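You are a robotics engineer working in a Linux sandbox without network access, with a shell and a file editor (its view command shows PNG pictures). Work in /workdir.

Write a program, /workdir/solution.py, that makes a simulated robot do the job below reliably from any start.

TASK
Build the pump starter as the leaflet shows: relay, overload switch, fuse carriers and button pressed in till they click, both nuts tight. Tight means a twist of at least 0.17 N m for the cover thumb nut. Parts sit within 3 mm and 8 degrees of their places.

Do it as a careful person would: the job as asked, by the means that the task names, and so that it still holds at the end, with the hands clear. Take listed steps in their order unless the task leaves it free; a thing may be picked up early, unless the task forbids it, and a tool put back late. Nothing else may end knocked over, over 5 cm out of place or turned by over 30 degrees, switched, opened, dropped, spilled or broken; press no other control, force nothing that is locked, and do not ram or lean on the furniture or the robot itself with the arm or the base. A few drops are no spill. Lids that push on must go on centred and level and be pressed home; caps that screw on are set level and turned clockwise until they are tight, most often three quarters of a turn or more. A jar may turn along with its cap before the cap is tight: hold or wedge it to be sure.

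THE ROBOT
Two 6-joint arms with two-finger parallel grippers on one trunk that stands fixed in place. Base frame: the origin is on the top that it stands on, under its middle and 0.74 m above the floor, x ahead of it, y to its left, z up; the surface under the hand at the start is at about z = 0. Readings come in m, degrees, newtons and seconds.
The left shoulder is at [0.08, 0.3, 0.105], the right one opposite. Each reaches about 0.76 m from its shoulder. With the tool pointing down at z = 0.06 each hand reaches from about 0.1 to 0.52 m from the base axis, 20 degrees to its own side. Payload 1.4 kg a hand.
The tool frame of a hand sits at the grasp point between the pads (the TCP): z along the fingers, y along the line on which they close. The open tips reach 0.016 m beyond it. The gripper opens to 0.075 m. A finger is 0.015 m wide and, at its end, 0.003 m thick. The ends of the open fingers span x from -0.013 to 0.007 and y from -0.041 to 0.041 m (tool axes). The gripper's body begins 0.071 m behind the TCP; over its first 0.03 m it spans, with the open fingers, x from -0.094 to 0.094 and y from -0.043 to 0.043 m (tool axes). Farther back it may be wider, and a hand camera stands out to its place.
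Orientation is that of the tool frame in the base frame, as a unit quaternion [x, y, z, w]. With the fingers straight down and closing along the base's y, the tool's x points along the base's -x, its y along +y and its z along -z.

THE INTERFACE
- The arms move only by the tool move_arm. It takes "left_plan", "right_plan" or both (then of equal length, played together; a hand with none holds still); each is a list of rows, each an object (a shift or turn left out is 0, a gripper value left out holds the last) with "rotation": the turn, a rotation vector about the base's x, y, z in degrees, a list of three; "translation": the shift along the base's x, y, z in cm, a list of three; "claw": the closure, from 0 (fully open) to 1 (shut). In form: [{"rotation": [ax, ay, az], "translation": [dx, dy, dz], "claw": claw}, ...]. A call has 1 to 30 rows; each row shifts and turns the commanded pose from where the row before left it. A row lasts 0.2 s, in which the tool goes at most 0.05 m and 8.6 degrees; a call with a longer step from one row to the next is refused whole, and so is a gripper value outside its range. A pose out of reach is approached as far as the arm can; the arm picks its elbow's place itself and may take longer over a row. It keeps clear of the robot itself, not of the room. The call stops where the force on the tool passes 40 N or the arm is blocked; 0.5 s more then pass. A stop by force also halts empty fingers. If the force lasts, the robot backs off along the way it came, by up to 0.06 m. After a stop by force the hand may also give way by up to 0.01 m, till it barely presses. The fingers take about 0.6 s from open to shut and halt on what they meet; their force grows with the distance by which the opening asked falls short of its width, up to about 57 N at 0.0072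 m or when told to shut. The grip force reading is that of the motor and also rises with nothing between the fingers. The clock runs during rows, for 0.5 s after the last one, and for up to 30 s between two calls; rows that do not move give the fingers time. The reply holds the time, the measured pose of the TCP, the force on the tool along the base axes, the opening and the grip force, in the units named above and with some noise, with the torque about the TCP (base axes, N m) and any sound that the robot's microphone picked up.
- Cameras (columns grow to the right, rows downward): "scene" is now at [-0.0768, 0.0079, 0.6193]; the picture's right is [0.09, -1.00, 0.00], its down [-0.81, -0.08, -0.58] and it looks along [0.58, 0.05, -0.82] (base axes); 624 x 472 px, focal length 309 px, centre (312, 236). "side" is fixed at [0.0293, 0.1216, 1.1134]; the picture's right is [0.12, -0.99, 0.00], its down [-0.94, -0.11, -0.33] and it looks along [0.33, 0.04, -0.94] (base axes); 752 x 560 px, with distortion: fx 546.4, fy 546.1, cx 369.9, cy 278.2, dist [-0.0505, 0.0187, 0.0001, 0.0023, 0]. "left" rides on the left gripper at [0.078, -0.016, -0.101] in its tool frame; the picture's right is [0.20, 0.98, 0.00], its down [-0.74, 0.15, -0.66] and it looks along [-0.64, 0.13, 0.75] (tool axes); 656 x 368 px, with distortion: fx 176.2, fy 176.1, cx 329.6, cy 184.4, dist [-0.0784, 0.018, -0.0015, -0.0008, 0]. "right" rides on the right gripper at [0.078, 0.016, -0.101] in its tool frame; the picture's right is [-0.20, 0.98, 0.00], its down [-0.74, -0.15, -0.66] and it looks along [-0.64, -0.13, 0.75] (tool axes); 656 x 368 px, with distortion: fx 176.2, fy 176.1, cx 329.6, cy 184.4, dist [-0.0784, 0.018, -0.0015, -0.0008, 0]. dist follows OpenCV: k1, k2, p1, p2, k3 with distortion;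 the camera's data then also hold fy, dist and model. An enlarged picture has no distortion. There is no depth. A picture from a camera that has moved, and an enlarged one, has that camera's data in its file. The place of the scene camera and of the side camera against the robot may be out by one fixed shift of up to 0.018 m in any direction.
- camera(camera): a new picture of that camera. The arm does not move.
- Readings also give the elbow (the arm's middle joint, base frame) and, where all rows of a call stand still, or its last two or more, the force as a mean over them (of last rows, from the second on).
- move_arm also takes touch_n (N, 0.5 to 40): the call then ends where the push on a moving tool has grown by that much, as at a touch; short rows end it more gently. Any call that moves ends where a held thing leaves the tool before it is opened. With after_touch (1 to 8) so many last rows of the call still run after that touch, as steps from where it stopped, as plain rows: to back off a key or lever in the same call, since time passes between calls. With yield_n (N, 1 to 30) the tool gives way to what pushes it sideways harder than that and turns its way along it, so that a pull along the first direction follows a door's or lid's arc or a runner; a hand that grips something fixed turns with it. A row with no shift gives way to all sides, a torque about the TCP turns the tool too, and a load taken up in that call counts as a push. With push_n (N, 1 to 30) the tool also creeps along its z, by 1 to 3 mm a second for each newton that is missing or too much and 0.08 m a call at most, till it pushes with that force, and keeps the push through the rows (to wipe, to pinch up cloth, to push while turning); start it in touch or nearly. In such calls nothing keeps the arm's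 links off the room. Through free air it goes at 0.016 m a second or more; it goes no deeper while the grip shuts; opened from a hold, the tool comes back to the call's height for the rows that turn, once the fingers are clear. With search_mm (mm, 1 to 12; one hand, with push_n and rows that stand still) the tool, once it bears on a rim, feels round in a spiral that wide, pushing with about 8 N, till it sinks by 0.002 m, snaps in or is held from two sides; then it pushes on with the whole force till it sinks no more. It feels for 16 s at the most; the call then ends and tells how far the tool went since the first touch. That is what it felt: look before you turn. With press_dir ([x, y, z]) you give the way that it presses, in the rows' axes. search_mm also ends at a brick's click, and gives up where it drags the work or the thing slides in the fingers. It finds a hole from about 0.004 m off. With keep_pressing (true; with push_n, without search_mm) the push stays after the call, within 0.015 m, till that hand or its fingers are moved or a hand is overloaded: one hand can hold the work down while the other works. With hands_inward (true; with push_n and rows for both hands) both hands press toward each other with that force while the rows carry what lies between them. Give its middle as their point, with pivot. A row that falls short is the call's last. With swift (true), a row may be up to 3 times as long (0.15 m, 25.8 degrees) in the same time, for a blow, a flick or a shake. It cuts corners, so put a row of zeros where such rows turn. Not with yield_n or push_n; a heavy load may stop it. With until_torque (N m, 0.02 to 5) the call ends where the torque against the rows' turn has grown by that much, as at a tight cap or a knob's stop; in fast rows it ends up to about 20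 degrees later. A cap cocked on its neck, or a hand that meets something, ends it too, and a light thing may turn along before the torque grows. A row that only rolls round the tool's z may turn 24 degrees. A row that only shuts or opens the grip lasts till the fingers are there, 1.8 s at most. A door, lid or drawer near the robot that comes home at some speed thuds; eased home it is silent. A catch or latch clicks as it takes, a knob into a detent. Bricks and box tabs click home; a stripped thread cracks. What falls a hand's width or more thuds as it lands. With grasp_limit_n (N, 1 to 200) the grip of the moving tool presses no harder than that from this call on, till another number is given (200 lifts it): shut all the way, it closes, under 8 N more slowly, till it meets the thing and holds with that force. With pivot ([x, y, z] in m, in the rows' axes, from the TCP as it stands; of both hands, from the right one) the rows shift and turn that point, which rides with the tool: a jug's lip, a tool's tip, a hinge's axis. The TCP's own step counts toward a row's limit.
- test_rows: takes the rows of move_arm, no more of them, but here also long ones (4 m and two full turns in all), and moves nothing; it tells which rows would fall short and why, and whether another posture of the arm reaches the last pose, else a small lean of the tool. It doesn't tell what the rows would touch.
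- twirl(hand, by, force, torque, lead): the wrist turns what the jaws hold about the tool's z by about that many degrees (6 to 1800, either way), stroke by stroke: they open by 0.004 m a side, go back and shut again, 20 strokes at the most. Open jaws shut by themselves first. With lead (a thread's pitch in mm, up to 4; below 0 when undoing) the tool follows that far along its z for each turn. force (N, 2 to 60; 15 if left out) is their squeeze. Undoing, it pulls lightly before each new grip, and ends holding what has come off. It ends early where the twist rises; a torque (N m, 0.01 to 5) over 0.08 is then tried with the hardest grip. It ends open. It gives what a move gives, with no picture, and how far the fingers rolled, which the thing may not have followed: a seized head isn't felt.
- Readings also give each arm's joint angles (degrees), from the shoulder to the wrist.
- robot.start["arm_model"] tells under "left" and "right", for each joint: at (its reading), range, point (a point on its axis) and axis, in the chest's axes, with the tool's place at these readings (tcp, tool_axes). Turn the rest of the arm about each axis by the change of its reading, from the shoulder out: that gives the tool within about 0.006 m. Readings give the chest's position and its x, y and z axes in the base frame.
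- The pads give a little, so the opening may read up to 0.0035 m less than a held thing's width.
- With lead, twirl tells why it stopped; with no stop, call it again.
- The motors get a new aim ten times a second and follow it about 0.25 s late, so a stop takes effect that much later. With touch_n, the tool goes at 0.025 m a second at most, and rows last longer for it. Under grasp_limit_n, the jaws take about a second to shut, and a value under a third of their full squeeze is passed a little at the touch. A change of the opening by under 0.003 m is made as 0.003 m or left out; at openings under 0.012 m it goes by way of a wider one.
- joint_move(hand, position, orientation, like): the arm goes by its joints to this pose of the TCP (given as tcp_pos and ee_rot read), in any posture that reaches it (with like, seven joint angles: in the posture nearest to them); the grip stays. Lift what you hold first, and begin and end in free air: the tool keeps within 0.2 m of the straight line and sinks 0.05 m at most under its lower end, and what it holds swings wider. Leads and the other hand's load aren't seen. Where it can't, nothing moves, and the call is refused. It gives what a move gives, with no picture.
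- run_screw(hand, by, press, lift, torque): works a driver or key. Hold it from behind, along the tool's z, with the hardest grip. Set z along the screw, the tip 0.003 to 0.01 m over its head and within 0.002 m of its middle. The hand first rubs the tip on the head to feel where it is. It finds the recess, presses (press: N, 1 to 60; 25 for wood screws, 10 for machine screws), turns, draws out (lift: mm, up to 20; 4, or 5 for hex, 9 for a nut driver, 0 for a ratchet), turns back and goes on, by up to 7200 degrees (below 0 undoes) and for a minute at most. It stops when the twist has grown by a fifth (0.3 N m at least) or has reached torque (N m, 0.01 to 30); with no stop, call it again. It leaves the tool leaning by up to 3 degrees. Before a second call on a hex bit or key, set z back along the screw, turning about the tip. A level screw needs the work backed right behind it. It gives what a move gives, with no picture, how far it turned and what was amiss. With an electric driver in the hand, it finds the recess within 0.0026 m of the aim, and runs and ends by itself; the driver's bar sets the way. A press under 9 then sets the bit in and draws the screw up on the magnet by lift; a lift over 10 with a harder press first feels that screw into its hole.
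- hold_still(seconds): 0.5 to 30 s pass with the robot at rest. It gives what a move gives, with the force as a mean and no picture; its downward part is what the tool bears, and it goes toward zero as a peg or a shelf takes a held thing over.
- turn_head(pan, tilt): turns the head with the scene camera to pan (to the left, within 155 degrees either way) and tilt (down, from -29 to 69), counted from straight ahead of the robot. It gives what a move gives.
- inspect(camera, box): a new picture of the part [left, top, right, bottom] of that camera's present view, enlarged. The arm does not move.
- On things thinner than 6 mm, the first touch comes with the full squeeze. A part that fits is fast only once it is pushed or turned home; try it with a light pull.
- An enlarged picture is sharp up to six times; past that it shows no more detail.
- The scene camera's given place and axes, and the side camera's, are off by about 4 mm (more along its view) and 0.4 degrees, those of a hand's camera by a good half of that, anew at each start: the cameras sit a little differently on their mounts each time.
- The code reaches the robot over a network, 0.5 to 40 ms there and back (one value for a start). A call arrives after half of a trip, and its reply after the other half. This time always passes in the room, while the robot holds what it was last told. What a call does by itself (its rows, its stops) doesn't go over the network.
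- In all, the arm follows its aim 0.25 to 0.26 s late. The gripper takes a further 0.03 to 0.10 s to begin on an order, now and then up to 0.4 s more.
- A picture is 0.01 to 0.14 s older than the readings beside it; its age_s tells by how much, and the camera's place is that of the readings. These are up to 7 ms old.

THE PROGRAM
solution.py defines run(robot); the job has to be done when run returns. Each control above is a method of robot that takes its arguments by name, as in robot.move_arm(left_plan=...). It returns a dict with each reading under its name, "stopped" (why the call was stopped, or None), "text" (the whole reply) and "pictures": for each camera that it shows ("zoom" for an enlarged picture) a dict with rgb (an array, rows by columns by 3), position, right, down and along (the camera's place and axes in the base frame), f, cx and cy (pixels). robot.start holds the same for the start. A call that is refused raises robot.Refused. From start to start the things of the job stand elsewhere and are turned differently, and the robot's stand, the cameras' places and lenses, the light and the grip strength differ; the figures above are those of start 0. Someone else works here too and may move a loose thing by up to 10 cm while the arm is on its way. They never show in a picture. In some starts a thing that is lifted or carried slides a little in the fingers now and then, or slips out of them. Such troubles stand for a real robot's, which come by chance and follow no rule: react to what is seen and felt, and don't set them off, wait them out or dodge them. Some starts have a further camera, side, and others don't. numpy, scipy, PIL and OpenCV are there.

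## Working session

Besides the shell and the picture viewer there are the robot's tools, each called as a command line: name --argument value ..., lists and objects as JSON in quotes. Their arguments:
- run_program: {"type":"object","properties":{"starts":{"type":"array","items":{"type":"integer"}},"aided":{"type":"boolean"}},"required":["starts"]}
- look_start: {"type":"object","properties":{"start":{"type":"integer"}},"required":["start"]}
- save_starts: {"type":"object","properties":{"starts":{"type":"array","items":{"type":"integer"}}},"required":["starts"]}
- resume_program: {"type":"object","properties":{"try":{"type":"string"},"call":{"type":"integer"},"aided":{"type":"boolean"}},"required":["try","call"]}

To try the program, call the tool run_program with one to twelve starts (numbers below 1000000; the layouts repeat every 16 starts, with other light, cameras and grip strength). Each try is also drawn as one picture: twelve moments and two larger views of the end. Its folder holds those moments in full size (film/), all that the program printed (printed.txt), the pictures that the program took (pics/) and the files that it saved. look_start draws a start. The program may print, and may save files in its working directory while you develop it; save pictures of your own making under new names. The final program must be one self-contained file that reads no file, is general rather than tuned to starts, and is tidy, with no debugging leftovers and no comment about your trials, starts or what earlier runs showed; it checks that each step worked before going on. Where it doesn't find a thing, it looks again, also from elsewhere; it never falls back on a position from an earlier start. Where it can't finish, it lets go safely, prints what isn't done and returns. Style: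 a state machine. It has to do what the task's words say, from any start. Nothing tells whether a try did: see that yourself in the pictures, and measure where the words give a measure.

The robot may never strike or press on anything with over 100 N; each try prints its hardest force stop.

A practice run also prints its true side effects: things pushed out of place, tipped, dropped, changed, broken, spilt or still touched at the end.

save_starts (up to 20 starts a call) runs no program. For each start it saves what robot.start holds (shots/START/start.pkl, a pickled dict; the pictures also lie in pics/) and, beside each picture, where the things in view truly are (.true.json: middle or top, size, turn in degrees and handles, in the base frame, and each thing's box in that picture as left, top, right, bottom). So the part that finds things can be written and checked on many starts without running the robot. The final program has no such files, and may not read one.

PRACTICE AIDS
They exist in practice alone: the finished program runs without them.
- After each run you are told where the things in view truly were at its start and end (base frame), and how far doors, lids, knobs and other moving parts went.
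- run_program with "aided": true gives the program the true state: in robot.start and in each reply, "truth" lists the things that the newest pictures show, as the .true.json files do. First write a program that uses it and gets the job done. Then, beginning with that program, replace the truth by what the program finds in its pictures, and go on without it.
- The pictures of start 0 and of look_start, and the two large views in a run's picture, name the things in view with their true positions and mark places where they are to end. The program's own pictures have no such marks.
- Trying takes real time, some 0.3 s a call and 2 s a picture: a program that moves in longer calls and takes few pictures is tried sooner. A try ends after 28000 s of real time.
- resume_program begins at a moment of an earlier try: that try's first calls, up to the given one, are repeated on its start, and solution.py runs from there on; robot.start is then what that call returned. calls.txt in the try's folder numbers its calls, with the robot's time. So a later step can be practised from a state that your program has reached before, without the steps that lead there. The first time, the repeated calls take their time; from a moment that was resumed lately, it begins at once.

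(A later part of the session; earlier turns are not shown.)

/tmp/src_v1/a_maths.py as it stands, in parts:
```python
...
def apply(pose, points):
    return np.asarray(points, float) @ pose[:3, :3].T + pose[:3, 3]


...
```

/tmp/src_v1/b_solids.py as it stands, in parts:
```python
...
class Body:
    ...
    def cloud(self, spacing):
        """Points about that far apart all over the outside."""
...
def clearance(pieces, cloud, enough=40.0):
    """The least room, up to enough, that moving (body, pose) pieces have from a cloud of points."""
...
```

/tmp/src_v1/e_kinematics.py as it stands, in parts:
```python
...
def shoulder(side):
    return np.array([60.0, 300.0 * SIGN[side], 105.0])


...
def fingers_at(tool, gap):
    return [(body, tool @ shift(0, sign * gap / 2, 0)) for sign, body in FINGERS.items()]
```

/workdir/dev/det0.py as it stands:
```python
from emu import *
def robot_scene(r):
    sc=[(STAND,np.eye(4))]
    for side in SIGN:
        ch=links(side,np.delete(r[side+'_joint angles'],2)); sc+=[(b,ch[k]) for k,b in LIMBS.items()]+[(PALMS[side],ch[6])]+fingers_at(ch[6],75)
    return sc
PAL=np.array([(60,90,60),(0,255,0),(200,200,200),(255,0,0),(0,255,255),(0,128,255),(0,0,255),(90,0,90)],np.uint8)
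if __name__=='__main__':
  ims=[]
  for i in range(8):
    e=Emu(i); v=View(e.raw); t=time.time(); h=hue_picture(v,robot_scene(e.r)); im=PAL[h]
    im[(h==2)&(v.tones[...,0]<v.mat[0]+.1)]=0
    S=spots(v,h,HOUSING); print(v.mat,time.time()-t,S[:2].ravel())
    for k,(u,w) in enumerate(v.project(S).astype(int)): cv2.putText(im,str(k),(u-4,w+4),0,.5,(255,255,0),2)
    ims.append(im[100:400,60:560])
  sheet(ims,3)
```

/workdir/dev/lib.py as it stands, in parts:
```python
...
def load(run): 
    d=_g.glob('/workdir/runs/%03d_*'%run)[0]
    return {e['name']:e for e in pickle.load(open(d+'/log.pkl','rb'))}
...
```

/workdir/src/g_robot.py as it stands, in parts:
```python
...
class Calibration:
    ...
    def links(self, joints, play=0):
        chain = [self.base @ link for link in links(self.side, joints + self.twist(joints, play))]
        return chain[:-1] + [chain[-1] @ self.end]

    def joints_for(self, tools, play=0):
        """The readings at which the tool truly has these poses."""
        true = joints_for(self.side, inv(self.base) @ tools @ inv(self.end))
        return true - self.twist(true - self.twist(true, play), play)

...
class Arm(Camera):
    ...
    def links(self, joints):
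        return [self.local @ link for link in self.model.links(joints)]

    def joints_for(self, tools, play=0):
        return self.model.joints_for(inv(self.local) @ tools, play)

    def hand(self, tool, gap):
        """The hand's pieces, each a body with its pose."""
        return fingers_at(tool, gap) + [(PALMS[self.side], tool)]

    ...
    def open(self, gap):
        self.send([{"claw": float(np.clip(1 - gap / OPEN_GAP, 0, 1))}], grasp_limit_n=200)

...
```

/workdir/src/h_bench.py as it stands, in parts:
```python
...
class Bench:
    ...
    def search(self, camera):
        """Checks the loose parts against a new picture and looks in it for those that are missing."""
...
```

```bash
cd /workdir && cat src/b_solids.py src/c_models.py; cat dev/harness.py
```

```text
# --------------------------------------------------------------------------------------------
# Models: bodies made of convex solids
# --------------------------------------------------------------------------------------------


class Solid:
    """A convex piece of one colour. One without a colour only hides what lies behind it."""

    def __init__(self, points, colour=None, traced=True):
        self.points = np.asarray(points, float)
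        self.colour = None if colour is None else np.array(colour, float)
        hull = ConvexHull(self.points)
        _, first, face = np.unique(hull.equations.round(4) + 0.0, axis=0,
                                   return_index=True, return_inverse=True)
        self.planes, self.triangles = hull.equations[first], self.points[hull.simplices]
        self.edges = []
        if traced and colour is not None:
            for i, neighbours in enumerate(hull.neighbors):
                for k, j in enumerate(neighbours):
                    if i < j and face[i] != face[j]:
                        self.edges.append((*np.delete(hull.simplices[i], k), face[i], face[j]))

    def distance(self, points):
        """A lower bound of each point's distance from the solid; negative inside."""
        return (points @ self.planes[:, :3].T + self.planes[:, 3]).max(1)

    def entry(self, origin, rays):
        """How far along each ray the solid begins (infinity for a miss), and the face there."""
        slope = rays @ self.planes[:, :3].T
        slope[np.abs(slope) < 1e-12] = 1e-12
        reach = -(self.planes[:, :3] @ origin + self.planes[:, 3]) / slope
        entering = np.where(slope < 0, reach, -np.inf)
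        face = entering.argmax(1)
        near = entering[np.arange(len(rays)), face]
        far = np.where(slope > 0, reach, np.inf).min(1)
        return np.where((near < far) & (near > 0), near, np.inf), face


class Body:
    """A rigid set of solids, with sample points along the edges that a picture may show.

    berth is the room that it needs beyond its own size when it moves. relief is how much lighter
    its upper faces are taken to be; without any, only outlines and changes of colour are edges.
    """

    def __init__(self, solids, spacing=1.0, berth=0.0, relief=0.36):
        self.solids, self.berth, self.relief = solids, berth, relief
        self.points = np.vstack([s.points for s in solids])
        self.low, self.high = self.points.min(0), self.points.max(0)
        self.starts = np.cumsum([0] + [len(s.points) for s in solids])
        rows = []
        for solid, start in zip(solids, self.starts):
            for a, b, left, right in solid.edges:
                length = norm(solid.points[a] - solid.points[b])
                count = int(round(length / spacing + 0.1))
                rows += [(start + a, start + b, (k + 0.5) / count, *solid.planes[left, :3],
                          *solid.planes[right, :3]) for k in range(count)]
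        rows = np.array(rows).reshape(-1, 9)
        self.ends, self.share = rows[:, :2].astype(int), rows[:, 2:3]
        self.tangents = self.points[self.ends[:, 1]] - self.points[self.ends[:, 0]]
        self.samples = self.points[self.ends[:, 0]] + self.share * self.tangents
        self.tangents /= norm(self.tangents, axis=1, keepdims=True)
        self.faces = rows[:, 3:6], rows[:, 6:9]

    def cloud(self, spacing):
        """Points about that far apart all over the outside."""
        points = [self.points]
        for a, b, c in np.vstack([solid.triangles for solid in self.solids]):
            counts = [int(norm(side) / spacing * 1.5) + 2 for side in (b - a, c - a)]
            u, v = np.array(list(itertools.product(*(np.linspace(0, 1, n) for n in counts)))).T
            points.append((a + np.outer(u, b - a) + np.outer(v, c - a))[u + v < 1.001])
        points = np.vstack(points)
        points = points[np.all([solid.distance(points) > -0.2 for solid in self.solids], 0)]
        points = points[np.argsort(-points[:, 2], kind="stable")]
        return points[np.unique(np.floor(points / spacing), axis=0, return_index=True)[1]]


def clearance(pieces, cloud, enough=40.0):
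    """The least room, up to enough, that moving (body, pose) pieces have from a cloud of points."""
    least = enough
    for body, pose in pieces:
        near = (cloud - pose[:3, 3]) @ pose[:3, :3]
        for axis in range(3):
            near = near[np.abs(near[:, axis] - (body.low[axis] + body.high[axis]) / 2)
                        < (body.high[axis] - body.low[axis]) / 2 + max(least, 0) + body.berth]
        if len(near):
            least = min(least, *(solid.distance(near).min() - body.berth for solid in body.solids))
    return least


def altitude(pieces):
    """The least room that (body, pose or poses) pieces have above the mat."""
    return np.min([(pose[..., 2, :3] @ body.points.T).min(-1) + pose[..., 2, 3] - body.berth
                   for body, pose in pieces], 0)


def block(xs, ys, zs, colour=None, bevel=0.0, traced=True):
    """A box between the given bounds, with all edges bevelled."""
    corners = np.array(list(itertools.product(xs, ys, zs)), float)
    if bevel:
        inward = np.sign(corners.mean(0) - corners) * bevel
        corners = np.vstack([corners + inward * (1 - axis) for axis in (X, Y, Z)])
    return Solid(corners, colour, traced)


def lathe(profile, colour=None, at=(0, 0), sides=24, traced=True):
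    """A convex turned piece from (radius, height) pairs."""
    angles = np.arange(sides) * 2 * np.pi / sides
    return Solid([(at[0] + r * np.cos(a), at[1] + r * np.sin(a), z)
                  for r, z in profile for a in angles], colour, traced)


def rim(outline, profile, colour):
    """A wall round an opening; outline(grow) gives its corners, profile (grow, height) pairs."""
    rings = [np.c_[outline(grow), np.full(len(outline(grow)), z)] for grow, z in profile]
    return [Solid([ring[j] for ring in rings for j in (i - 1, i)], colour)
            for i in range(len(rings[0]))]


def oblong(x, y, half_x, half_y):
    signs = np.array([(-1, -1), (1, -1), (1, 1), (-1, 1)])
    return lambda grow: (x, y) + signs * (half_x + grow, half_y + grow)


def circle(x, y, radius, sides=24):
    angles = np.arange(sides) * 2 * np.pi / sides
    return lambda grow: (x, y) + (radius + grow) * np.c_[np.cos(angles), np.sin(angles)]


# --------------------------------------------------------------------------------------------
# The things of the job
# --------------------------------------------------------------------------------------------

MAT_HUE, GREEN_HUE, NO_HUE, BLUE_HUE, YELLOW_HUE, ORANGE_HUE, RED_HUE = range(7)
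GREY, FLOOR_GREY, DARK, BLACK = (175, 178, 180), (125, 126, 128), (62, 62, 68), (42, 42, 46)
STEEL, GOLD, BRASS, WHITE = (135, 140, 160), (235, 195, 90), (215, 175, 75), (220, 220, 222)
BLUE, YELLOW, GREEN = (45, 90, 200), (215, 175, 40), (60, 180, 90)
ORANGE, RED, HOLE = (235, 125, 45), (205, 50, 55), (8, 8, 8)

# The housing's frame: origin on the mat under its middle, x to the right, y to the back.
FLOOR, WALL_TOP, NOTCH_FLOOR, STUD_TOP = 12.3, 41.0, 20.5, 96.7
STUDS, NOTCHES, FRONT_WALL = (-67.0, 67.0), (-48.0, -14.0), -51.5
BEVEL, FILM = 0.95, 0.01
CORE = np.array([9.7, 0, -8.2])  # a lower corner of the piece of a grommet that fills the notch


def housing_solids():
    solids = [block((-105, 105), (-70.1, 70.1), (0, 8.1), STEEL),
              block((-77, 77), (-52, 52), (8, FLOOR), FLOOR_GREY, traced=False),
              block((-78, 78), (50, 53.05), (6, WALL_TOP), GREY),
              block((-78, 78), (-53.05, -50), (6, NOTCH_FLOOR), GREY)]
    for span in ((-78, -58.1), (-37.9, -24.1), (-3.9, 78)):
        solids.append(block(span, (-53.05, -50), (NOTCH_FLOOR - 2, WALL_TOP), GREY))
    for side, stud in zip((-1, 1), STUDS):
        solids += [block((side * 75.05, side * 78), (-53.05, 53.05), (6, WALL_TOP), GREY),
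                   lathe([(3.8, 12), (3.8, 76.5), (3.3, 77)], BRASS, (stud, 0), 16),
                   lathe([(2.9, 75), (2.9, STUD_TOP - 2.6), (1.5, STUD_TOP)], WHITE, (stud, 0), 16),
                   block((side * 78, side * 95), (-11, 11), (8, 14))]
        solids += [lathe([(6, 8), (6, 12)], None, (side * 96, y), 8) for y in (-61.5, 61.5)]

    def wall(thickness, top):
        return [(0, FLOOR), (0, top - 1.3), (0.7, top), (thickness, top), (thickness, FLOOR)]

    for x, y, half_x, half_y in ((2, 26, 11, 14), (44, 27, 9, 16), (18, -23, 7, 18), (48, -23, 7, 18)):
        solids += rim(oblong(x, y, half_x + 0.7, half_y + 0.7), wall(2.45, 21.7), FLOOR_GREY)
        solids += [block((x - half_x / 2, x + half_x / 2), (v - 2, v + 2), (FLOOR - FILM, FLOOR + 0.7), GOLD)
                   for v in (y - half_y / 2, y + half_y / 2)]
    solids += rim(oblong(-31, -17, 27.5, 8.5), wall(3, 20.9), GREY)
    solids += rim(circle(-44, 25, 15.3), wall(3.2, 26.9), GREY)
    return solids


def case(half, colour):
    return block(*((-size, size) for size in half), colour, BEVEL)


def label(half_x, half_y, top):
    return block((-half_x, half_x), (-half_y, half_y), (top - FILM, top + 0.2), WHITE)


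def terminal_solids():
    return [case((27, 8, 11), ORANGE)] + [lathe([(2.7, 11 - FILM), (2.7, 11.4)], STEEL, (x, 0), 12)
                                          for x in (-20, -10, 0, 10, 20)]


def capacitor_solids():
    return [lathe([(14, -27.3), (15.15, -26.15), (15.15, 26.15), (14, 27.3)], WHITE, sides=36),
            lathe([(15.15 + FILM, 8.6), (15.15 + FILM, 18.5)], BLUE, sides=36), lathe([(9, 27), (9, 34)], sides=8)]


def grommet_solids():
    cheeks = [block((-13, 13), (side * 2.05, side * 6.1), (-11.45, 11.45), BLACK, BEVEL) for side in (-1, 1)]
    return cheeks + [block((-CORE[0], CORE[0]), (-3.5, 3.5), (CORE[2], 11.4), BLACK, 0.6)]


def cover_solids():
    return [block((-78, 78), (-53, 53), (-20.2, 20), GREY, 0.4), lathe([(25.9, 0), (25.9, 20 + FILM)], YELLOW, sides=36),
            lathe([(17.9, 20), (17.9, 34.8), (16.9, 35.8)], GREY, sides=36),
            lathe([(5.8, 35.8 - FILM), (5.8, 43.3), (5.4, 43.7)], DARK, sides=16),
            block((-35.1, 35.1), (-53 - FILM, 53 + FILM), (-12.7, 11.3), BLUE),
            *(lathe([(4, 0), (4, 20 + FILM)], HOLE, (stud, 0), 16) for stud in STUDS)]


def nut_solids():
    return [lathe([(12, -3.2), (12, 7.9), (11.4, 8.5)], BLACK, sides=36), lathe([(7.6, -8.5), (7.6, 0)], BLACK),
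            lathe([(11.4, 0), (11.4, 8.5 + FILM)], (72, 72, 80), sides=36),
            lathe([(3.4, 0), (3.4, 8.5 + 2 * FILM)], HOLE, sides=16)]


def leaflet_solids():
    def sheet(low, high, colour):
        return Solid(apply(shift(z=3) @ rx(-30), list(itertools.product((-210, 210), (0, 6), (low, high)))), colour)

    return [sheet(0, 110, (200, 198, 185)), sheet(110, 302, None)]


class Kind:
    """A sort of thing. Its frame is upright, in the middle of its main piece of these half sizes.

    patch: the height and size of the patch of its hue by which it is spotted. marked: a label or
    knob tells its top, and it is laid out on its side. handle: the half sizes and the height of
    the piece to grip, of which the fingers take bite.
    """

    def __init__(self, name, solids, half, hue, round_=False, marked=False, spacing=1.0,
                 patch=None, handle=None, bite=15.0, squeeze=45.0):
        self.name, self.body, self.half = name, Body(solids, spacing), np.array(half, float)
        self.outline = Body(solids, 0.7 * spacing, relief=0.0)
        self.mark = marked and Body([Solid(solids[0].points, solids[0].colour, traced=False), solids[1]], relief=0.0)
        self.hue, self.round, self.marked, self.bite, self.squeeze = hue, round_, marked, bite, squeeze
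        self.radius = norm(self.body.points, axis=1).max()
        self.cloud = self.body.cloud(2.5 * spacing + 0.5)
        self.patch = patch or (min(half) * 1.3, np.median(half))
        self.handle = handle or (half, 0.0)
        self.rests = [shift(z=half[2])]
        if self.radius < 50:
            self.rests += [shift(z=half[0]) @ ry(90), shift(z=half[2]) @ rx(180)]
            self.rests += [] if round_ else [shift(z=half[1]) @ rx(90)]


HOUSING = Kind("housing", housing_solids(), (78, 53, 0), NO_HUE, spacing=2.0, patch=(25, 60))
LEAFLET = Kind("leaflet", leaflet_solids(), (210, 0, 0), NO_HUE, spacing=6.0)
TERMINAL = Kind("terminal block", terminal_solids(), (27, 8, 11), ORANGE_HUE, bite=10.5)
RELAY = Kind("relay", [case((11, 14, 19), BLUE), label(7, 10, 19)], (11, 14, 19), BLUE_HUE, marked=True)
OVERLOAD = Kind("overload switch", [case((9, 16, 17), YELLOW),
                                    lathe([(4.4, 17 - FILM), (4.4, 21.7), (4, 22.1)], BLACK, sides=16)],
                (9, 16, 17), YELLOW_HUE, marked=True)
FUSE = Kind("fuse carrier", [case((7, 18, 15), GREEN), label(3.1, 11.1, 15)], (7, 18, 15), GREEN_HUE,
            marked=True, bite=14)
CAPACITOR = Kind("capacitor", capacitor_solids(), (15, 15, 27.3), NO_HUE, round_=True, patch=(40, 15), bite=19)
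GROMMET = Kind("grommet", grommet_solids(), (13, 6, 11.5), NO_HUE, bite=12, squeeze=25)
COVER = Kind("cover", cover_solids(), (78, 53, 20), YELLOW_HUE, spacing=2.0, patch=(40, 24),
             handle=((17.9, 17.9, 7.9), 27.9), bite=12.3)
NUT = Kind("thumb nut", nut_solids(), (12, 12, 8.5), NO_HUE, round_=True, bite=11.5)
BUTTON = Kind("button", [lathe([(13, -8), (14, -7), (14, 6.3), (12, 8)], RED)], (14, 14, 8), RED_HUE,
              round_=True, bite=11)


class Step:
    """One step of the leaflet: a kind of part and its seat in the housing's frame.

    entry: how far it goes down from where it first meets its seat. lift: how high above the seat
    it is clear of what is round it. finish: the state that takes it from there.
    """

    def __init__(self, kind, place, entry, lift, finish):
        self.kind, self.entry, self.lift, self.finish = kind, entry, lift, finish
        self.seat = shift(*place) @ shift(z=kind.half[2])


COVER_TOP = 80.3
STEPS = [Step(TERMINAL, (-31, -17, FLOOR), 8.6, 36, "seat"),
         Step(RELAY, (2, 26, FLOOR), 9.4, 36, "click"),
         Step(OVERLOAD, (44, 27, FLOOR), 9.4, 36, "click"),
         Step(FUSE, (18, -23, FLOOR), 9.4, 36, "click"),
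         Step(FUSE, (48, -23, FLOOR), 9.4, 36, "click"),
         Step(CAPACITOR, (-44, 25, FLOOR), 14.6, 36, "seat"),
         *(Step(GROMMET, (notch, FRONT_WALL, WALL_TOP - 23), 19.7, 36, "seat") for notch in NOTCHES),
         Step(COVER, (0, 0, COVER_TOP - 40), 18.5, 66, "seat"),
         *(Step(NUT, (stud, 0, COVER_TOP - 0.5), 16.7, 28, "thread") for stud in STUDS),
         Step(BUTTON, (0, 0, COVER_TOP + 15.8), 8.2, 25, "click")]


class Thing:
    """One thing on the bench. Its pose is where it was last seen; known says that this still holds.

    belief is how much speaks for its label or knob being at the top of that pose.
    """

    def __init__(self, kind):
        self.kind, self.pose, self.known, self.fitted, self.belief = kind, None, False, False, 0.0

    def place(self, pose):
        self.pose, self.known = pose, True
"""dev harness: logs calls, draws fits, pickles the job at every state for resume_program"""
import lib, io, re, traceback
from lib import *
class Spy:
    def __init__(s,robot,n=0):
        s._r=robot; s.start=robot.start; s.Refused=robot.Refused; s.n=n; s.t0=time.time(); s.job=None; s.verbose=True; s.last=None
    def __getattr__(s,name):
        f=getattr(s._r,name)
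        def call(**k):
            s.n+=1; r=f(**k); s.last=r
            if name in('camera','inspect'): return r
            side='left' if 'left_plan' in k or k.get('hand')=='left' else 'right'; rows=k.get(side+'_plan',[])
            tot=np.sum([x.get('translation',[0,0,0]) for x in rows],0)*10 if rows else ''
            opts={a:b for a,b in k.items() if 'plan' not in a and a!='press_dir'}
            snd=[l for l in r['text'].splitlines() if not re.match(r'(time|left|right|chest|head pan|stops so far|stopped in)',l)]
            print(' #%d %s%s n%d'%(s.n,'' if name=='move_arm' else name+' ',side[0],len(rows)),np.round(tot,1) if rows else '',[x['claw'] for x in rows if 'claw' in x][-1:] or '',opts or '','-> t%.0f'%r['time'],np.array(r[side+'_tcp_pos'])*1000,'F',r.get(side+'_mean force') or r[side+'_force'],'T',r[side+'_wrist_torque'],'g%.1f/%.0f'%(r[side+'_finger_gap']*1000,r[side+'_finger_force']),(r['stopped'] or '')[:110],' '.join(snd))
            return r
        return call
def named():
    d={}
    for k,v in vars(lib).items():
        if isinstance(v,(Kind,Body)): d[k]=v
    d.update({'STEP%d'%i:s for i,s in enumerate(STEPS)}); return d
def dump(obj,path):
    ids={id(v):k for k,v in named().items()}
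    class P(pickle.Pickler):
        def persistent_id(s,o): return 'robot' if isinstance(o,Spy) else ids.get(id(o))
    P(open(path,'wb')).dump(obj)
def undump(path,robot=None):
    d=named(); d['robot']=robot
    class U(pickle.Unpickler):
        def persistent_load(s,k): return d[k]
    return U(open(path,'rb')).load()
def slim(view):
    v=View.__new__(View); v.__dict__.update(view.__dict__); v.tones=v.colours=None; v.blurred={}; return v
def fat(v):
    v.colours=cv2.GaussianBlur(v.rgb.astype(np.float32),(0,0),0.8); v.tones=tone(v.colours); return v
def watch(spy,keep=True):
    os.makedirs('fits',exist_ok=True); cnt=[0]
    def note(name,view,kind,start,pose,merit,others,extra=''):
        cnt[0]+=1; tag='fits/%04d_%d_%s'%(spy.n,cnt[0]%10,name)
        print('      fit',tag[5:],'%.2f'%merit,six(inv(start)@pose),extra)
        cv2.imwrite(tag+'.jpg',draw(view,[(kind.body if kind is HOUSING else kind.outline,pose)],others))
        if keep: dump(dict(view=slim(view),kind=kind,start=start,pose=pose,merit=merit,others=[(b,p) for b,p in others if any(b is x for x in FINGERS.values())],
                      things=[(t.kind,t.pose) for t in spy.job.bench.standing() if t.known],arms=[(a.side,a.tool,a.gap,a.held and a.held.kind,a.grip) for a in spy.job.bench.arms]),tag+'.pkl')
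    r0=lib.refit
    def refit(view,part,pose,twists,others,*a,**k):
        kind=part.kind; m,p=r0(view,part,pose,twists,others,*a,**k); note(kind.name[:5].strip(),view,kind,pose,p,m,others); return m,p
    lib.refit=refit
    h0=Bench.landmark_in
    def landmark_in(b,view,*a,**k):
        f=h0(b,view,*a,**k); L=b.landmark; note('hous' if L is b.housing else 'lid',view,L.kind,L.pose,f.pose,f.score,view.among(b.scene(L)),f.count); return f
    Bench.landmark_in=landmark_in
def go(robot,resume=None,state=None,until=None,patch=None,keep=True,script=None):
    spy=Spy(robot); os.makedirs('st',exist_ok=True)
    try:
        if resume:
            run,call=resume; f=sorted(glob.glob('/workdir/runs/%s*/st/%04d_*.pkl'%(run,call)))[-1]
            job,name=undump(f,spy); spy.n=call; name=state or name
            for a in job.bench.arms: a.__dict__.setdefault('drag',np.zeros(6)); a.__dict__.setdefault('grip_merit',0.0); a.__dict__.setdefault('clicked',False)
            for k_ in ('states','tries'): job.__dict__.setdefault(k_,0)
            for t in job.bench.parts: t.__dict__.setdefault('belief',0.0)
        else: job=Job(spy); name='survey'
        spy.job=job; watch(spy,keep); k=[0]
        if patch: patch(job)
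        for sname in STATES:
            def wrap(fn,sname):
                def w(self):
                    k[0]+=1
                    print('[%d] %.0fs %s'%(spy.n,time.time()-spy.t0,sname.upper()),self.todo and self.step.kind.name,
                          '%s cost %.0f final %s tilt %.0f'%(self.arm.side,self.transfer.cost,self.transfer.final,angle_between(self.transfer.grasp[:3,2],-Z)) if sname in('approach','present','set_down') else six(inv(self.transfer.target)@self.arm.tool@self.arm.grip) if sname in('aim','retry','seat','click','thread','release') else six(inv(self.transfer.target)@self.part.pose)[:3] if sname=='tighten' else '',flush=True)
                    dump((self,sname),'st/%04d_%03d.pkl'%(spy.n,k[0]))
                    if until and until(self,sname): return None
                    return fn(self)
                return w
            setattr(Job,sname,wrap(getattr(Job,sname),sname))
        script(job,spy) if script else job.run(getattr(job,name))
    except Exception: print(traceback.format_exc())
    print('END %.0fs calls %d'%(time.time()-spy.t0,spy.n)); print(' '*2500)
import glob
STATES=[n for n in 'survey calibrate choose look_round approach grip set_down present aim hook insert retry withdraw seat click thread tighten release check recover finish give_up tap take_out review'.split() if hasattr(Job,n)]
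```

```bash
cd /workdir && sed -n 275,303p src/h_bench.py; ls dev; cat dev/ed.py dev/t8.py dev/t10.py; cat solution.py
```

```text
    # The loose parts

    def identify(self, part, view, spot, rests):
        others = view.among(self.scene(part))
        merit, pose = recognise(view, part.kind, spot, others, rests)
        if merit > SURE:
            part.belief = 0.0
            part.place(oriented(part, view, pose, others))
        return part.known

    def search(self, camera):
        """Checks the loose parts against a new picture and looks in it for those that are missing."""
        view, zooms = camera.picture(), {}
        for part in self.loose():
            if part.known and agreement(view, part.kind, part.pose, self.scene(part)) < 0.3:
                part.known = False
        for unusual in (False, True):
            for part in sorted(self.loose(), key=lambda part: part.kind.hue == NO_HUE):
                kind = part.kind
                rests = [rest for i, rest in enumerate(kind.rests) if (i != kind.marked) == unusual]
                if part.known or not rests:
                    continue
                for spot in filter(self.is_on_mat, spots(view, hue_picture(view, self.scene()), kind)):
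                    key = (*(spot[:2] // 12), kind is COVER)
                    if key not in zooms:
                        zooms[key] = camera.close_up(spot, 1.3 * kind.radius + 20)
                    if self.identify(part, zooms[key], spot, rests):
                        break

__pycache__
basefit.pkl
basefit.py
basefit2.pkl
basefit2.py
col0.py
crop.py
det0.py
det1.py
ed.py
emu.py
ex.py
fingfit.py
fingfit2.py
fric0.py
fric1.py
grip0.py
harness.py
kin.py
kin0.py
kindata.pkl
kinfit0.py
kinfit1.py
layouts.pkl
layouts.py
leaf0.py
lib.py
parts0.py
parts1.py
plan0.py
plan1.py
play.py
pm0.py
pm1.py
pm2.py
stitch.pkl
t.py
t10.py
t2.py
t3.py
t4.py
t5.py
t6.py
t7.py
t8.py
t9.py
tri.py
def ed(name,*pairs):
    import glob
    p=glob.glob('/workdir/src/%s*.py'%name)[0]; s=open(p).read()
    for a,b in zip(pairs[::2],pairs[1::2]):
        assert s.count(a)==1,(s.count(a),a)
        s=s.replace(a,b)
    open(p,'w').write(s)
from harness import *
def state_before(run,text,nth=0):
    L=open(glob.glob('/workdir/runs/%s/printed.txt'%run)[0]).read().splitlines(); i=[k for k,l in enumerate(L) if text in l][nth]
    k=sum(l.startswith('[') for l in L[:i]); return glob.glob('/workdir/runs/%s/st/*_%03d.pkl'%(run,k))[0]
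if __name__=='__main__':
  for run in sys.argv[1:]:
    f=state_before(run,'there is no way to bring'); job,name=undump(f); b=job.bench
    car=next((a for a in b.arms if a.held),None)
    for part in [car.held] if car else job.candidates():
        for a in b.arms: a.forget_local()
        R=Route(b,job.step,part,car,job.shunned); t=time.time(); T=R.first_transfer(); S=R.seats
        print(run,f[-12:],name,part.kind.name,'carrier',bool(car),six(part.pose).round(),'T',T and T.cost,'checked',len(R.checked),'picks',np.isfinite(R.pick[0]).sum(),'seat puts',np.isfinite(R.put[1:1+S]).sum(),'places',len(R.places),'%.0fs'%(time.time()-t),'checked at 0/seat/stop',[sum(lo<=p<hi for p,h in R.checked) for lo,hi in((0,1),(1,1+S),(1+S,9999))])
from harness import *
def parts(arm,j,gap):
    ch=arm.links(j); hand=arm.hand(ch[-1],gap); own=STAND_CLOUD
    return 'joints %s hand-stand %s hand-upper %s wrist-stand %.0f wrist-upper %.0f alt %.0f'%(j.round(),[int(clearance([h],own,99)) for h in hand],[int(clearance([h],apply(ch[1],LIMB_CLOUDS[1]),99)) for h in hand],clearance([(LIMBS[3],ch[3])],own,99),clearance([(LIMBS[3],ch[3])],apply(ch[1],LIMB_CLOUDS[1]),99),altitude(hand))
for run,call in (('031_start19',89),('031_start19',96),('031_start20',238),('031_start20',245),('031_start20',252),('031_start20',259),('030_start5',287)):
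    job,name=undump(sorted(glob.glob('/workdir/runs/%s/st/%04d*.pkl'%(run,call)))[0]); arm=job.arm
    print(run,call,name,'now',parts(arm,arm.joints,arm.gap or 45))
    if name=='grip':
        tool=job.part.pose@job.transfer.grasp; print('      goal',parts(arm,arm.joints_for(tool),arm.gap),six(tool)[:3], 'x',tool[:3,0],'z',tool[:3,2])
import sys; sys.path.insert(0,'/workdir/dev')
from harness import *
def run(robot):
    s=robot.start; rd=shift(*np.array(s['left_tcp_pos'])*1000); rd[:3,:3]=Rotation.from_quat(s['left_ee_rot']).as_matrix()
    rng=np.random.default_rng(1); out=[]; t=time.time()
    def row(a,b): return {'translation':((b[:3,3]-a[:3,3])/10).tolist(),'rotation':turn_between(a,b).tolist()}
    while len(out)<350 and time.time()-t<500:
        az=rng.uniform(-100,60); d=np.array([np.cos(np.radians(az)),np.sin(np.radians(az)),0])
        R=turn(np.r_[rng.normal(size=2)*22,0])@rz(az+rng.uniform(-115,115))@DOWN; z=rng.uniform(15,90)
        radii=np.arange(270,69,-8.); poses=np.array([shift(*(shoulder('left')*(1,1,0)+d*r+Z*z))@R for r in radii])
        ok=joint_room(joints_for('left',poses))>3
        if not ok[:8].all(): continue
        poses=poses[:len(ok) if ok.all() else ok.argmin()]
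        j0=joints_for('left',rd); j1=joints_for('left',poses[0]); via=[links('left',j0+(j1-j0)*k/3)[-1] for k in (1,2)]
        P=[rd,*via,*poses]
        try: r=robot.test_rows(left_plan=[row(a,b) for a,b in zip(P,P[1:])]); out.append((poses,r['text'],{k:v for k,v in r.items() if k not in('text','pictures')}))
        except robot.Refused as e: out.append((poses,'REFUSED '+str(e),None))
    pickle.dump(out,open('out.pkl','wb')); print(len(out),time.time()-t); print(' '*2500)
```

```bash
cd /workdir/dev && export OMP_NUM_THREADS=1 OPENBLAS_NUM_THREADS=1 && cat > t11.py <<'P'
from harness import *
out=pickle.load(open('/workdir/runs/032_start3/out.pkl','rb'))
print(len(out))
import collections
c=collections.Counter()
for poses,text,d in out:
    for m in re.finditer(r'row \d+: ([^;\n]*)',text): c[m.group(1)]+=1
print(c)
for poses,text,d in out[:3]: print(len(poses),text[:600]); print(d)
P
python t11.py
```

```text
350
Counter({"the arm would meet the robot's body": 342})
26 left hand would fall short: row 23, 24, 25, 26, 27, 28 (row 23: the arm would meet the robot's body; short by 0.011 m and 0.0 degrees; no clear posture reaches the last pose from here)
{'stopped': None, 'left hand would fall short': "row 23, 24, 25, 26, 27, 28 (row 23: the arm would meet the robot's body; short by 0.011 m and 0.0 degrees; no clear posture reaches the last pose from here)"}
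26 left hand would fall short: row 18, 19, 20, 21, 22, 23, 24, 25, 26, 27, 28 (row 18: the arm would meet the robot's body; short by 0.003 m and 0.0 degrees; no clear posture reaches the last pose from here)
{'stopped': None, 'left hand would fall short': "row 18, 19, 20, 21, 22, 23, 24, 25, 26, 27, 28 (row 18: the arm would meet the robot's body; short by 0.003 m and 0.0 degrees; no clear posture reaches the last pose from here)"}
26 left hand would fall short: row 19, 20, 21, 22, 23, 24, 25, 26, 27, 28 (row 19: the arm would meet the robot's body; short by 0.003 m and 0.0 degrees; no clear posture reaches the last pose from here)
{'stopped': None, 'left hand would fall short': "row 19, 20, 21, 22, 23, 24, 25, 26, 27, 28 (row 19: the arm would meet the robot's body; short by 0.003 m and 0.0 degrees; no clear posture reaches the last pose from here)"}
```

```bash
cd /workdir/dev && export OMP_NUM_THREADS=1 OPENBLAS_NUM_THREADS=1 && cat > t11.py <<'P'
from harness import *
out=pickle.load(open('/workdir/runs/032_start3/out.pkl','rb'))
R=[]
fine=LIMBS[1].cloud(6); st=STAND.cloud(5)
for poses,text,d in out:
    m=re.search(r'\(row (\d+): [^;]*; short by ([\d.]+) m',text)
    if not m: continue
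    k=int(m.group(1))-3; s=float(m.group(2))*1000
    if k<1: print('early',k); continue
    p=poses[k].copy(); dirn=(poses[0]-poses[1])[:3,3]/8; p[:3,3]+=dirn*min(s,8)
    j=joints_for('left',p); ch=links('left',j); hand=fingers_at(p,75)+[(PALMS['left'],p)]
    up=apply(ch[1],fine)
    R.append((norm(p[:2,3]-shoulder('left')[:2]),p[2,3],s,*j,min(clearance([h],st,99) for h in hand[:2]),clearance(hand[2:],st,99),min(clearance([h],up,99) for h in hand[:2]),clearance(hand[2:],up,99),clearance([(LIMBS[3],ch[3])],st,99),clearance([(LIMBS[3],ch[3])],up,99)))
R=np.array(R); np.set_printoptions(linewidth=200,suppress=True,precision=0)
print('rad z short q1..q6 fing-st palm-st fing-up palm-up wr-st wr-up')
print(np.percentile(R,[0,5,25,50,75,95,100],axis=0))
m=np.minimum(R[:,9:11].min(1),R[:,11:13].min(1)); print(np.percentile(m,[0,5,25,50,75,90,95,99,100]))
print(R[np.argsort(-m)[:25]])
P
python t11.py
```

```text
early 0
early 0
early 0
early 0
early 0
early 0
early 0
early 0
early 0
early 0
early 0
early 0
early 0
early 0
early 0
early 0
early 0
early 0
early 0
early 0
early 0
early 0
early 0
early 0
early 0
early 0
early 0
early 0
early 0
early 0
early 0
early 0
early 0
early 0
early 0
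rad z short q1..q6 fing-st palm-st fing-up palm-up wr-st wr-up
[[  75.   15.    3.  -97.  -80.   94.    2.   40. -111.   -8.  -12.  -11.  -14.  -11.  -18.]
 [  90.   18.    3.  -70.  -54.  131.   39.   56.  -77.    2.   -1.   -6.  -12.   14.   13.]
 [ 115.   33.    4.  -31.  -33.  137.   55.   74.  -36.    8.    7.   -1.   -6.   43.   40.]
 [ 134.   49.    7.   10.  -22.  142.   64.   86.    2.   12.   16.    7.    1.   58.   51.]
 [ 156.   70.    9.   43.  -12.  147.   71.   99.   43.   27.   24.   36.   11.   77.   67.]
 [ 198.   86.   10.   82.    4.  159.   80.  122.   83.   82.   38.   86.   28.   97.   96.]
 [ 269.   90.   11.  105.   34.  169.   83.  156.  112.   99.   58.   99.   99.   99.   99.]]
[-14. -12.  -7.  -3.   1.   7.  12.  22.  29.]
[[ 158.   54.    8.   59.    3.  127.   75.   83.   64.   29.   43.   34.   48.   92.   84.]
 [ 164.   43.    6.   92.   13.  126.   72.  127.   41.   31.   24.   67.   25.   -0.   94.]
 [ 157.   30.    7.  -80.    2.  137.   65.   72.   67.   25.   42.   23.   42.   73.   66.]
 [ 198.   41.   11.   73.  -49.  160.   38.   86.   88.   22.   35.   35.   22.   29.   23.]
 [ 158.   46.    8.   61.   15.  122.   76.   78.   41.   19.   58.   41.   48.   99.   97.]
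 [ 142.   48.    8.   59.  -16.  136.   69.   77.  -79.   21.   46.   18.   29.   66.   64.]
 [ 156.   71.    6.   66.  -26.  137.   68.   87.   76.   26.   49.   18.   33.   62.   61.]
 [ 150.   69.   10.   46.  -23.  138.   69.   80.   71.   21.   49.   14.   29.   58.   57.]
 [ 118.   50.   11.  -43.  -18.  138.   68.  103.   41.   21.   33.   14.   19.   65.   61.]
 [ 258.   17.    4.   80.   34.   94.   77.   88.  -17.   14.   27.   99.   54.   58.   99.]
 [ 146.   35.    4.  -95.   21.  129.   74.   68.   44.   13.   38.   28.   36.   92.   78.]
 [ 161.   29.    3.   83.  -23.  148.   50.  104.  -49.   17.   31.   13.   18.   51.   53.]
 [ 189.   83.    7.  -97.  -16.  148.   58.   44.   58.   13.   28.   12.   36.   51.   40.]
 [ 134.   48.    8.   43.   -6.  133.   71.   65.  -54.   21.   27.   25.   12.   78.   72.]
 [ 146.   42.    4.  -66.   -1.  139.   67.   68.   59.   24.   36.   12.   28.   62.   55.]
 [ 134.   45.    8.  -70.  -27.  144.   58.   80.   29.   15.   27.   12.   14.   60.   51.]
 [ 186.   16.    4.   83.  -13.  145.   50.  103.  -84.   12.   34.   26.   57.   43.   65.]
 [ 265.   58.    3.   91.   27.   95.   80.  119.   40.   12.   16.   97.   87.   17.   99.]
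 [ 174.   24.    8.  -74.  -39.  157.   41.   83.   61.   18.   30.   24.   11.   42.   33.]
 [ 269.   64.    7.   80.    3.  115.   59.   89.   57.   11.   15.   98.   99.   69.   99.]
 [ 161.   26.    3.   76.  -18.  142.   61.  116.   97.   11.   29.   19.   41.   64.   55.]
 [ 124.   65.    6.   76.  -33.  141.   64.   92.   29.   23.   23.   12.   10.   57.   56.]
 [ 174.   50.    9.   47.  -23.  149.   50.   59.   47.   21.   31.    9.   17.   62.   46.]
 [ 150.   45.   10.   82.  -24.  140.   61.  103.   63.    9.   38.   14.   23.   58.   61.]
 [ 142.   26.   10.  -67.  -20.  144.   65.   64. -100.   14.   43.    8.   23.   48.   44.]]
```

```bash
cd /workdir/dev && export OMP_NUM_THREADS=1 OPENBLAS_NUM_THREADS=1 && cat plan0.py; cat layouts.py | head -40; cat lib.py | head -60
```

```text
from lib import *
LAY=pickle.load(open('/workdir/dev/layouts.pkl','rb'))
class Fake:
    def __init__(s,start):
        start.setdefault('text',''); s.start=start; s.r=dict(start); s.pose={}; s.rows=0
        for side in SIGN:
            p=shift(*np.array(start[side+'_tcp_pos'])*1000); p[:3,:3]=Rotation.from_quat(start[side+'_ee_rot']).as_matrix(); s.pose[side]=p
    def camera(s,camera): return s.start
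    def move_arm(s,**k):
        for side in SIGN:
            for row in k.get(side+'_plan',[]):
                s.rows+=1; p=s.pose[side]; assert norm(row.get('translation',[0]))<=5 and norm(row.get('rotation',[0]))<=8.6
                q=turn(row.get('rotation',[0,0,0]))@p; q[:3,3]=p[:3,3]+np.array(row.get('translation',[0,0,0]))*10; s.pose[side]=q
                if 'claw' in row: s.r[side+'_finger_gap']=.075*(1-row['claw'])
            p=s.pose[side]; s.r[side+'_tcp_pos']=p[:3,3]/1000; s.r[side+'_ee_rot']=Rotation.from_matrix(p[:3,:3]).as_quat(); s.r[side+'_joint angles']=np.insert(joints_for(side,p),2,0)
        s.r['stopped']=None; s.r['text']=''; return s.r
def bench_for(i,flip):
    L=LAY[i]; b=Bench(Fake(L['start']),[s.kind for s in STEPS]); b.housing.place(L['H']); b.mat_outline=L['outline']
    for a in b.arms: b.swing_back(a)
    for t in L['T']:
        c=np.array(t['centre'])*1000
        if t['name']=='leaflet': b.leaflet.place(shift(*c[:2])@rz(t['yaw'])@shift(0,-96.5,0)); continue
        p=[p for p in b.parts if not p.known and (p.kind.name in t['name'] if p.kind is not COVER else t['name']=='starter cover')][0]
        p.place(shift(*c[:2])@rz(t['yaw']+180*flip)@p.kind.rests[int(t['tilt']>0)])
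    return b
def hover(arm,tool,hs):
    for h in hs:
        q=arm.joints_for(shift(z=h)@tool)
        if joint_room(q)>3: return q
if __name__=='__main__':
  for i in map(int,sys.argv[1].split(',')):
   for flip in map(int,sys.argv[2]):
    b=bench_for(i,flip); out=[]; t0=time.time(); tt=0
    for step in STEPS:
        s=step.kind.name[:4]+':'
        for n in range(6):
            opts=[(Route(b,step,p).first_transfer(),p) for p in b.loose() if p.kind is step.kind]; opts=[o for o in opts if o[0]]
            if not opts: s+='FAIL'; part=[p for p in b.loose() if p.kind is step.kind][0]; part.pose=b.housing.pose@step.seat; part.fitted=True; break
            T,part=min(opts,key=lambda o:o[0].cost); a=T.arm; s+=a.side[0]+('%d'%T.cost if n==0 else '')
            t1=time.time()
            try:
                a.open(T.width+PICK_SPREAD); b.travel(a,hover(a,part.pose@T.grasp,(55,45,32))); a.held,a.grip=part,inv(T.grasp); a.open(T.width)
                b.travel(a,hover(a,T.target@T.grasp,(step.lift+25,step.lift+12,step.lift) if T.final else (55,45,32)))
            except Setback as e: s+='(NOWAY)'
            tt+=time.time()-t1; a.held=None; part.pose=T.target
            if T.final: part.fitted=True; s+='/%d'%angle_between(T.grasp[:3,2],-Z); break
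        out.append(s)
    print(i,flip,*out,'%.0fs travel %.0fs rows %d'%(time.time()-t0,tt,b.head.robot.rows),flush=True)
"""housing poses of all 16 layouts from the side/scene pictures + truth -> layouts.pkl"""
from det0 import *
out={}
for i in range(16):
    s=pickle.load(open(f'/workdir/shots/{i}/start.pkl','rb')); rob=robot_scene(s); T={}
    for cam in ('scene','side','left','right'):
        J=json.load(open(f'/workdir/shots/{i}/pics/000_{cam}.true.json')); J=J if isinstance(J,list) else J['things']
        for t in J: T[(t['name'],tuple(t['centre']))]=t
    best=0,None
    for cam in ('side','scene'):
        p=s['pictures'][cam]; v=View(p); big=View(dict(p,rgb=cv2.resize(v.rgb,None,fx=2,fy=2,interpolation=cv2.INTER_CUBIC),f=p['f']*2,fy=p.get('fy',p['f'])*2,cx=p['cx']*2,cy=p['cy']*2,dist=None))
        h=hue_picture(v,rob)
        for S in spots(v,h,HOUSING,4):
            if not(150<S[0]<600 and abs(S[1])<350): continue
            m,P=recognise(big,HOUSING,S,rob,HOUSING.rests)
            if m>best[0]: best=m,P
            if m>.5: break
        if cam=='side':
            mat,pts=from_above(v,h==MAT_HUE,0.,0.); outline=ConvexHull(pts[cv2.erode(mat,np.ones((7,7)))>0][:,:2]).equations
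        if best[0]>.5: break
    H=shift(*best[1][:2,3])@rz(heading(best[1][:3,0])); out[i]=dict(H=H,T=list(T.values()),outline=outline,start={k:x for k,x in s.items()})
    print(i,'%.2f'%best[0],six(H)[[0,1,5]],len(T),'studs',[[int(norm(apply(H,(x,0,0))[:2]-shoulder(sd)[:2])) for sd in SIGN] for x in STUDS],flush=True)
pickle.dump(out,open('layouts.pkl','wb'))
import glob as _g, pickle, time, sys, os, json
for _f in sorted(_g.glob('/workdir/src/*.py')):
    exec(compile(open(_f).read(),_f,'exec'))
np.set_printoptions(precision=2,suppress=True,linewidth=170)
def draw(view,items,others=(),scale=1,im=None):
    if im is None:
        im=np.ascontiguousarray(view.rgb[...,::-1]); im=(255*(im/255.)**0.8).astype(np.uint8)
        im=cv2.resize(im,None,fx=scale,fy=scale,interpolation=cv2.INTER_CUBIC)
    for k,(b,p) in enumerate(items):
        e=Edges(view,b,p,[x for j,x in enumerate(items) if j!=k]+list(others))
        if not len(e): continue
        o,l=e.candidates(3); _,c=assign(o,l,np.zeros(len(e)),1.0)
        for (u,v),ci in zip((e.pixels+.5)*scale-.5,c):
            cv2.circle(im,(int(u*16),int(v*16)),12 if scale>1 else 6,(0,255,255) if ci>.5 else (0,0,255),-1,cv2.LINE_AA,4)
    return im
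def sheet(ims,cols,path='/tmp/a.png',sc=1):
    h=max(i.shape[0] for i in ims); w=max(i.shape[1] for i in ims)
    out=[cv2.copyMakeBorder(i,0,h-i.shape[0],0,w-i.shape[1],0) for i in ims]
    while len(out)%cols: out.append(np.zeros((h,w,3),np.uint8))
    im=np.vstack([np.hstack(out[i:i+cols]) for i in range(0,len(out),cols)])
    if sc!=1: im=cv2.resize(im,None,fx=sc,fy=sc,interpolation=cv2.INTER_AREA)
    cv2.imwrite(path,im)
def load(run): 
    d=_g.glob('/workdir/runs/%03d_*'%run)[0]
    return {e['name']:e for e in pickle.load(open(d+'/log.pkl','rb'))}
def six(M): return np.r_[M[:3,3],turn_between(np.eye(4),M)]
def bundle(build,P,items,fixed=(),rounds=(5,3,3),twist=None,show=True):
    """items: list of [view,pose,others]; refines parameters and each pose"""
    P=dict(P); K=[k for k in P if k not in fixed]
    for reach in rounds:
        b=build(P); dP=[]
        for k in K:
            q=dict(P); q[k]+=0.01; d=(build(q).points-b.points)/0.01
            dP.append(d[b.ends[:,0]]*(1-b.share)+d[b.ends[:,1]]*b.share)
        rows=[];O=[];Lk=[];tw=[]
        for j,(v,p,oth) in enumerate(items):
            e=Edges(v,b,p,oth); o,l=e.candidates(reach); t=twist(p) if twist else freedoms(p,(3,3,3),(2,2,2)); tw.append(np.array(t)); n=len(t)
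            J=np.zeros((len(e),len(K)+n*len(items)))
            for i,d in enumerate(dP): J[:,i]=((v.project(e.points+0.01*d[e.index]@p[:3,:3].T)-e.pixels)*e.across).sum(1)*100
            J[:,len(K)+n*j:len(K)+n*j+n]=e.slopes(t); rows.append(J);O.append(o);Lk.append(l)
        J=np.vstack(rows);O=np.vstack(O);Lk=np.vstack(Lk); x=np.zeros(J.shape[1])
        for blur in np.geomspace(0.6*reach,0.9,8):
            t,c=assign(O,Lk,J@x,blur); w=c/(2*blur**2); H=J.T@(w[:,None]*J)+np.eye(len(x)); x=np.linalg.solve(H,J.T@(w*t))
        for i,k in enumerate(K): P[k]+=x[i]
        for j,it in enumerate(items): it[1]=screw(x[len(K)+n*j:len(K)+n*j+n]@tw[j])@it[1]
    sd=np.sqrt(np.diag(np.linalg.inv(H)))
    if show: print('score %.2f'%c.mean(),' '.join('%s=%.2f%s'%(k,P[k],'?' if sd[i]>.15 else '') for i,k in enumerate(K)))
    return P
def bundle2(build,P,groups,twist,fixed=(),rounds=(5,3,3),damp=1.0):
    """groups: list of dict(pose=,shots=[(view,arg,others)]); poses have a prior about their first value"""
    P=dict(P); K=[k for k in P if k not in fixed]
    for g in groups:
        if 'tw' not in g: g['tw']=np.array(twist(g['pose'])); g['x']=np.zeros(len(g['tw'])); g['now']=g['pose']
    n=len(groups[0]['tw'])
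    for reach in rounds:
        cache={}; rows=[];O=[];Lk=[]
        for j,g in enumerate(groups):
            p=g['now']
            for v,arg,oth in g['shots']:
                if arg not in cache:
```

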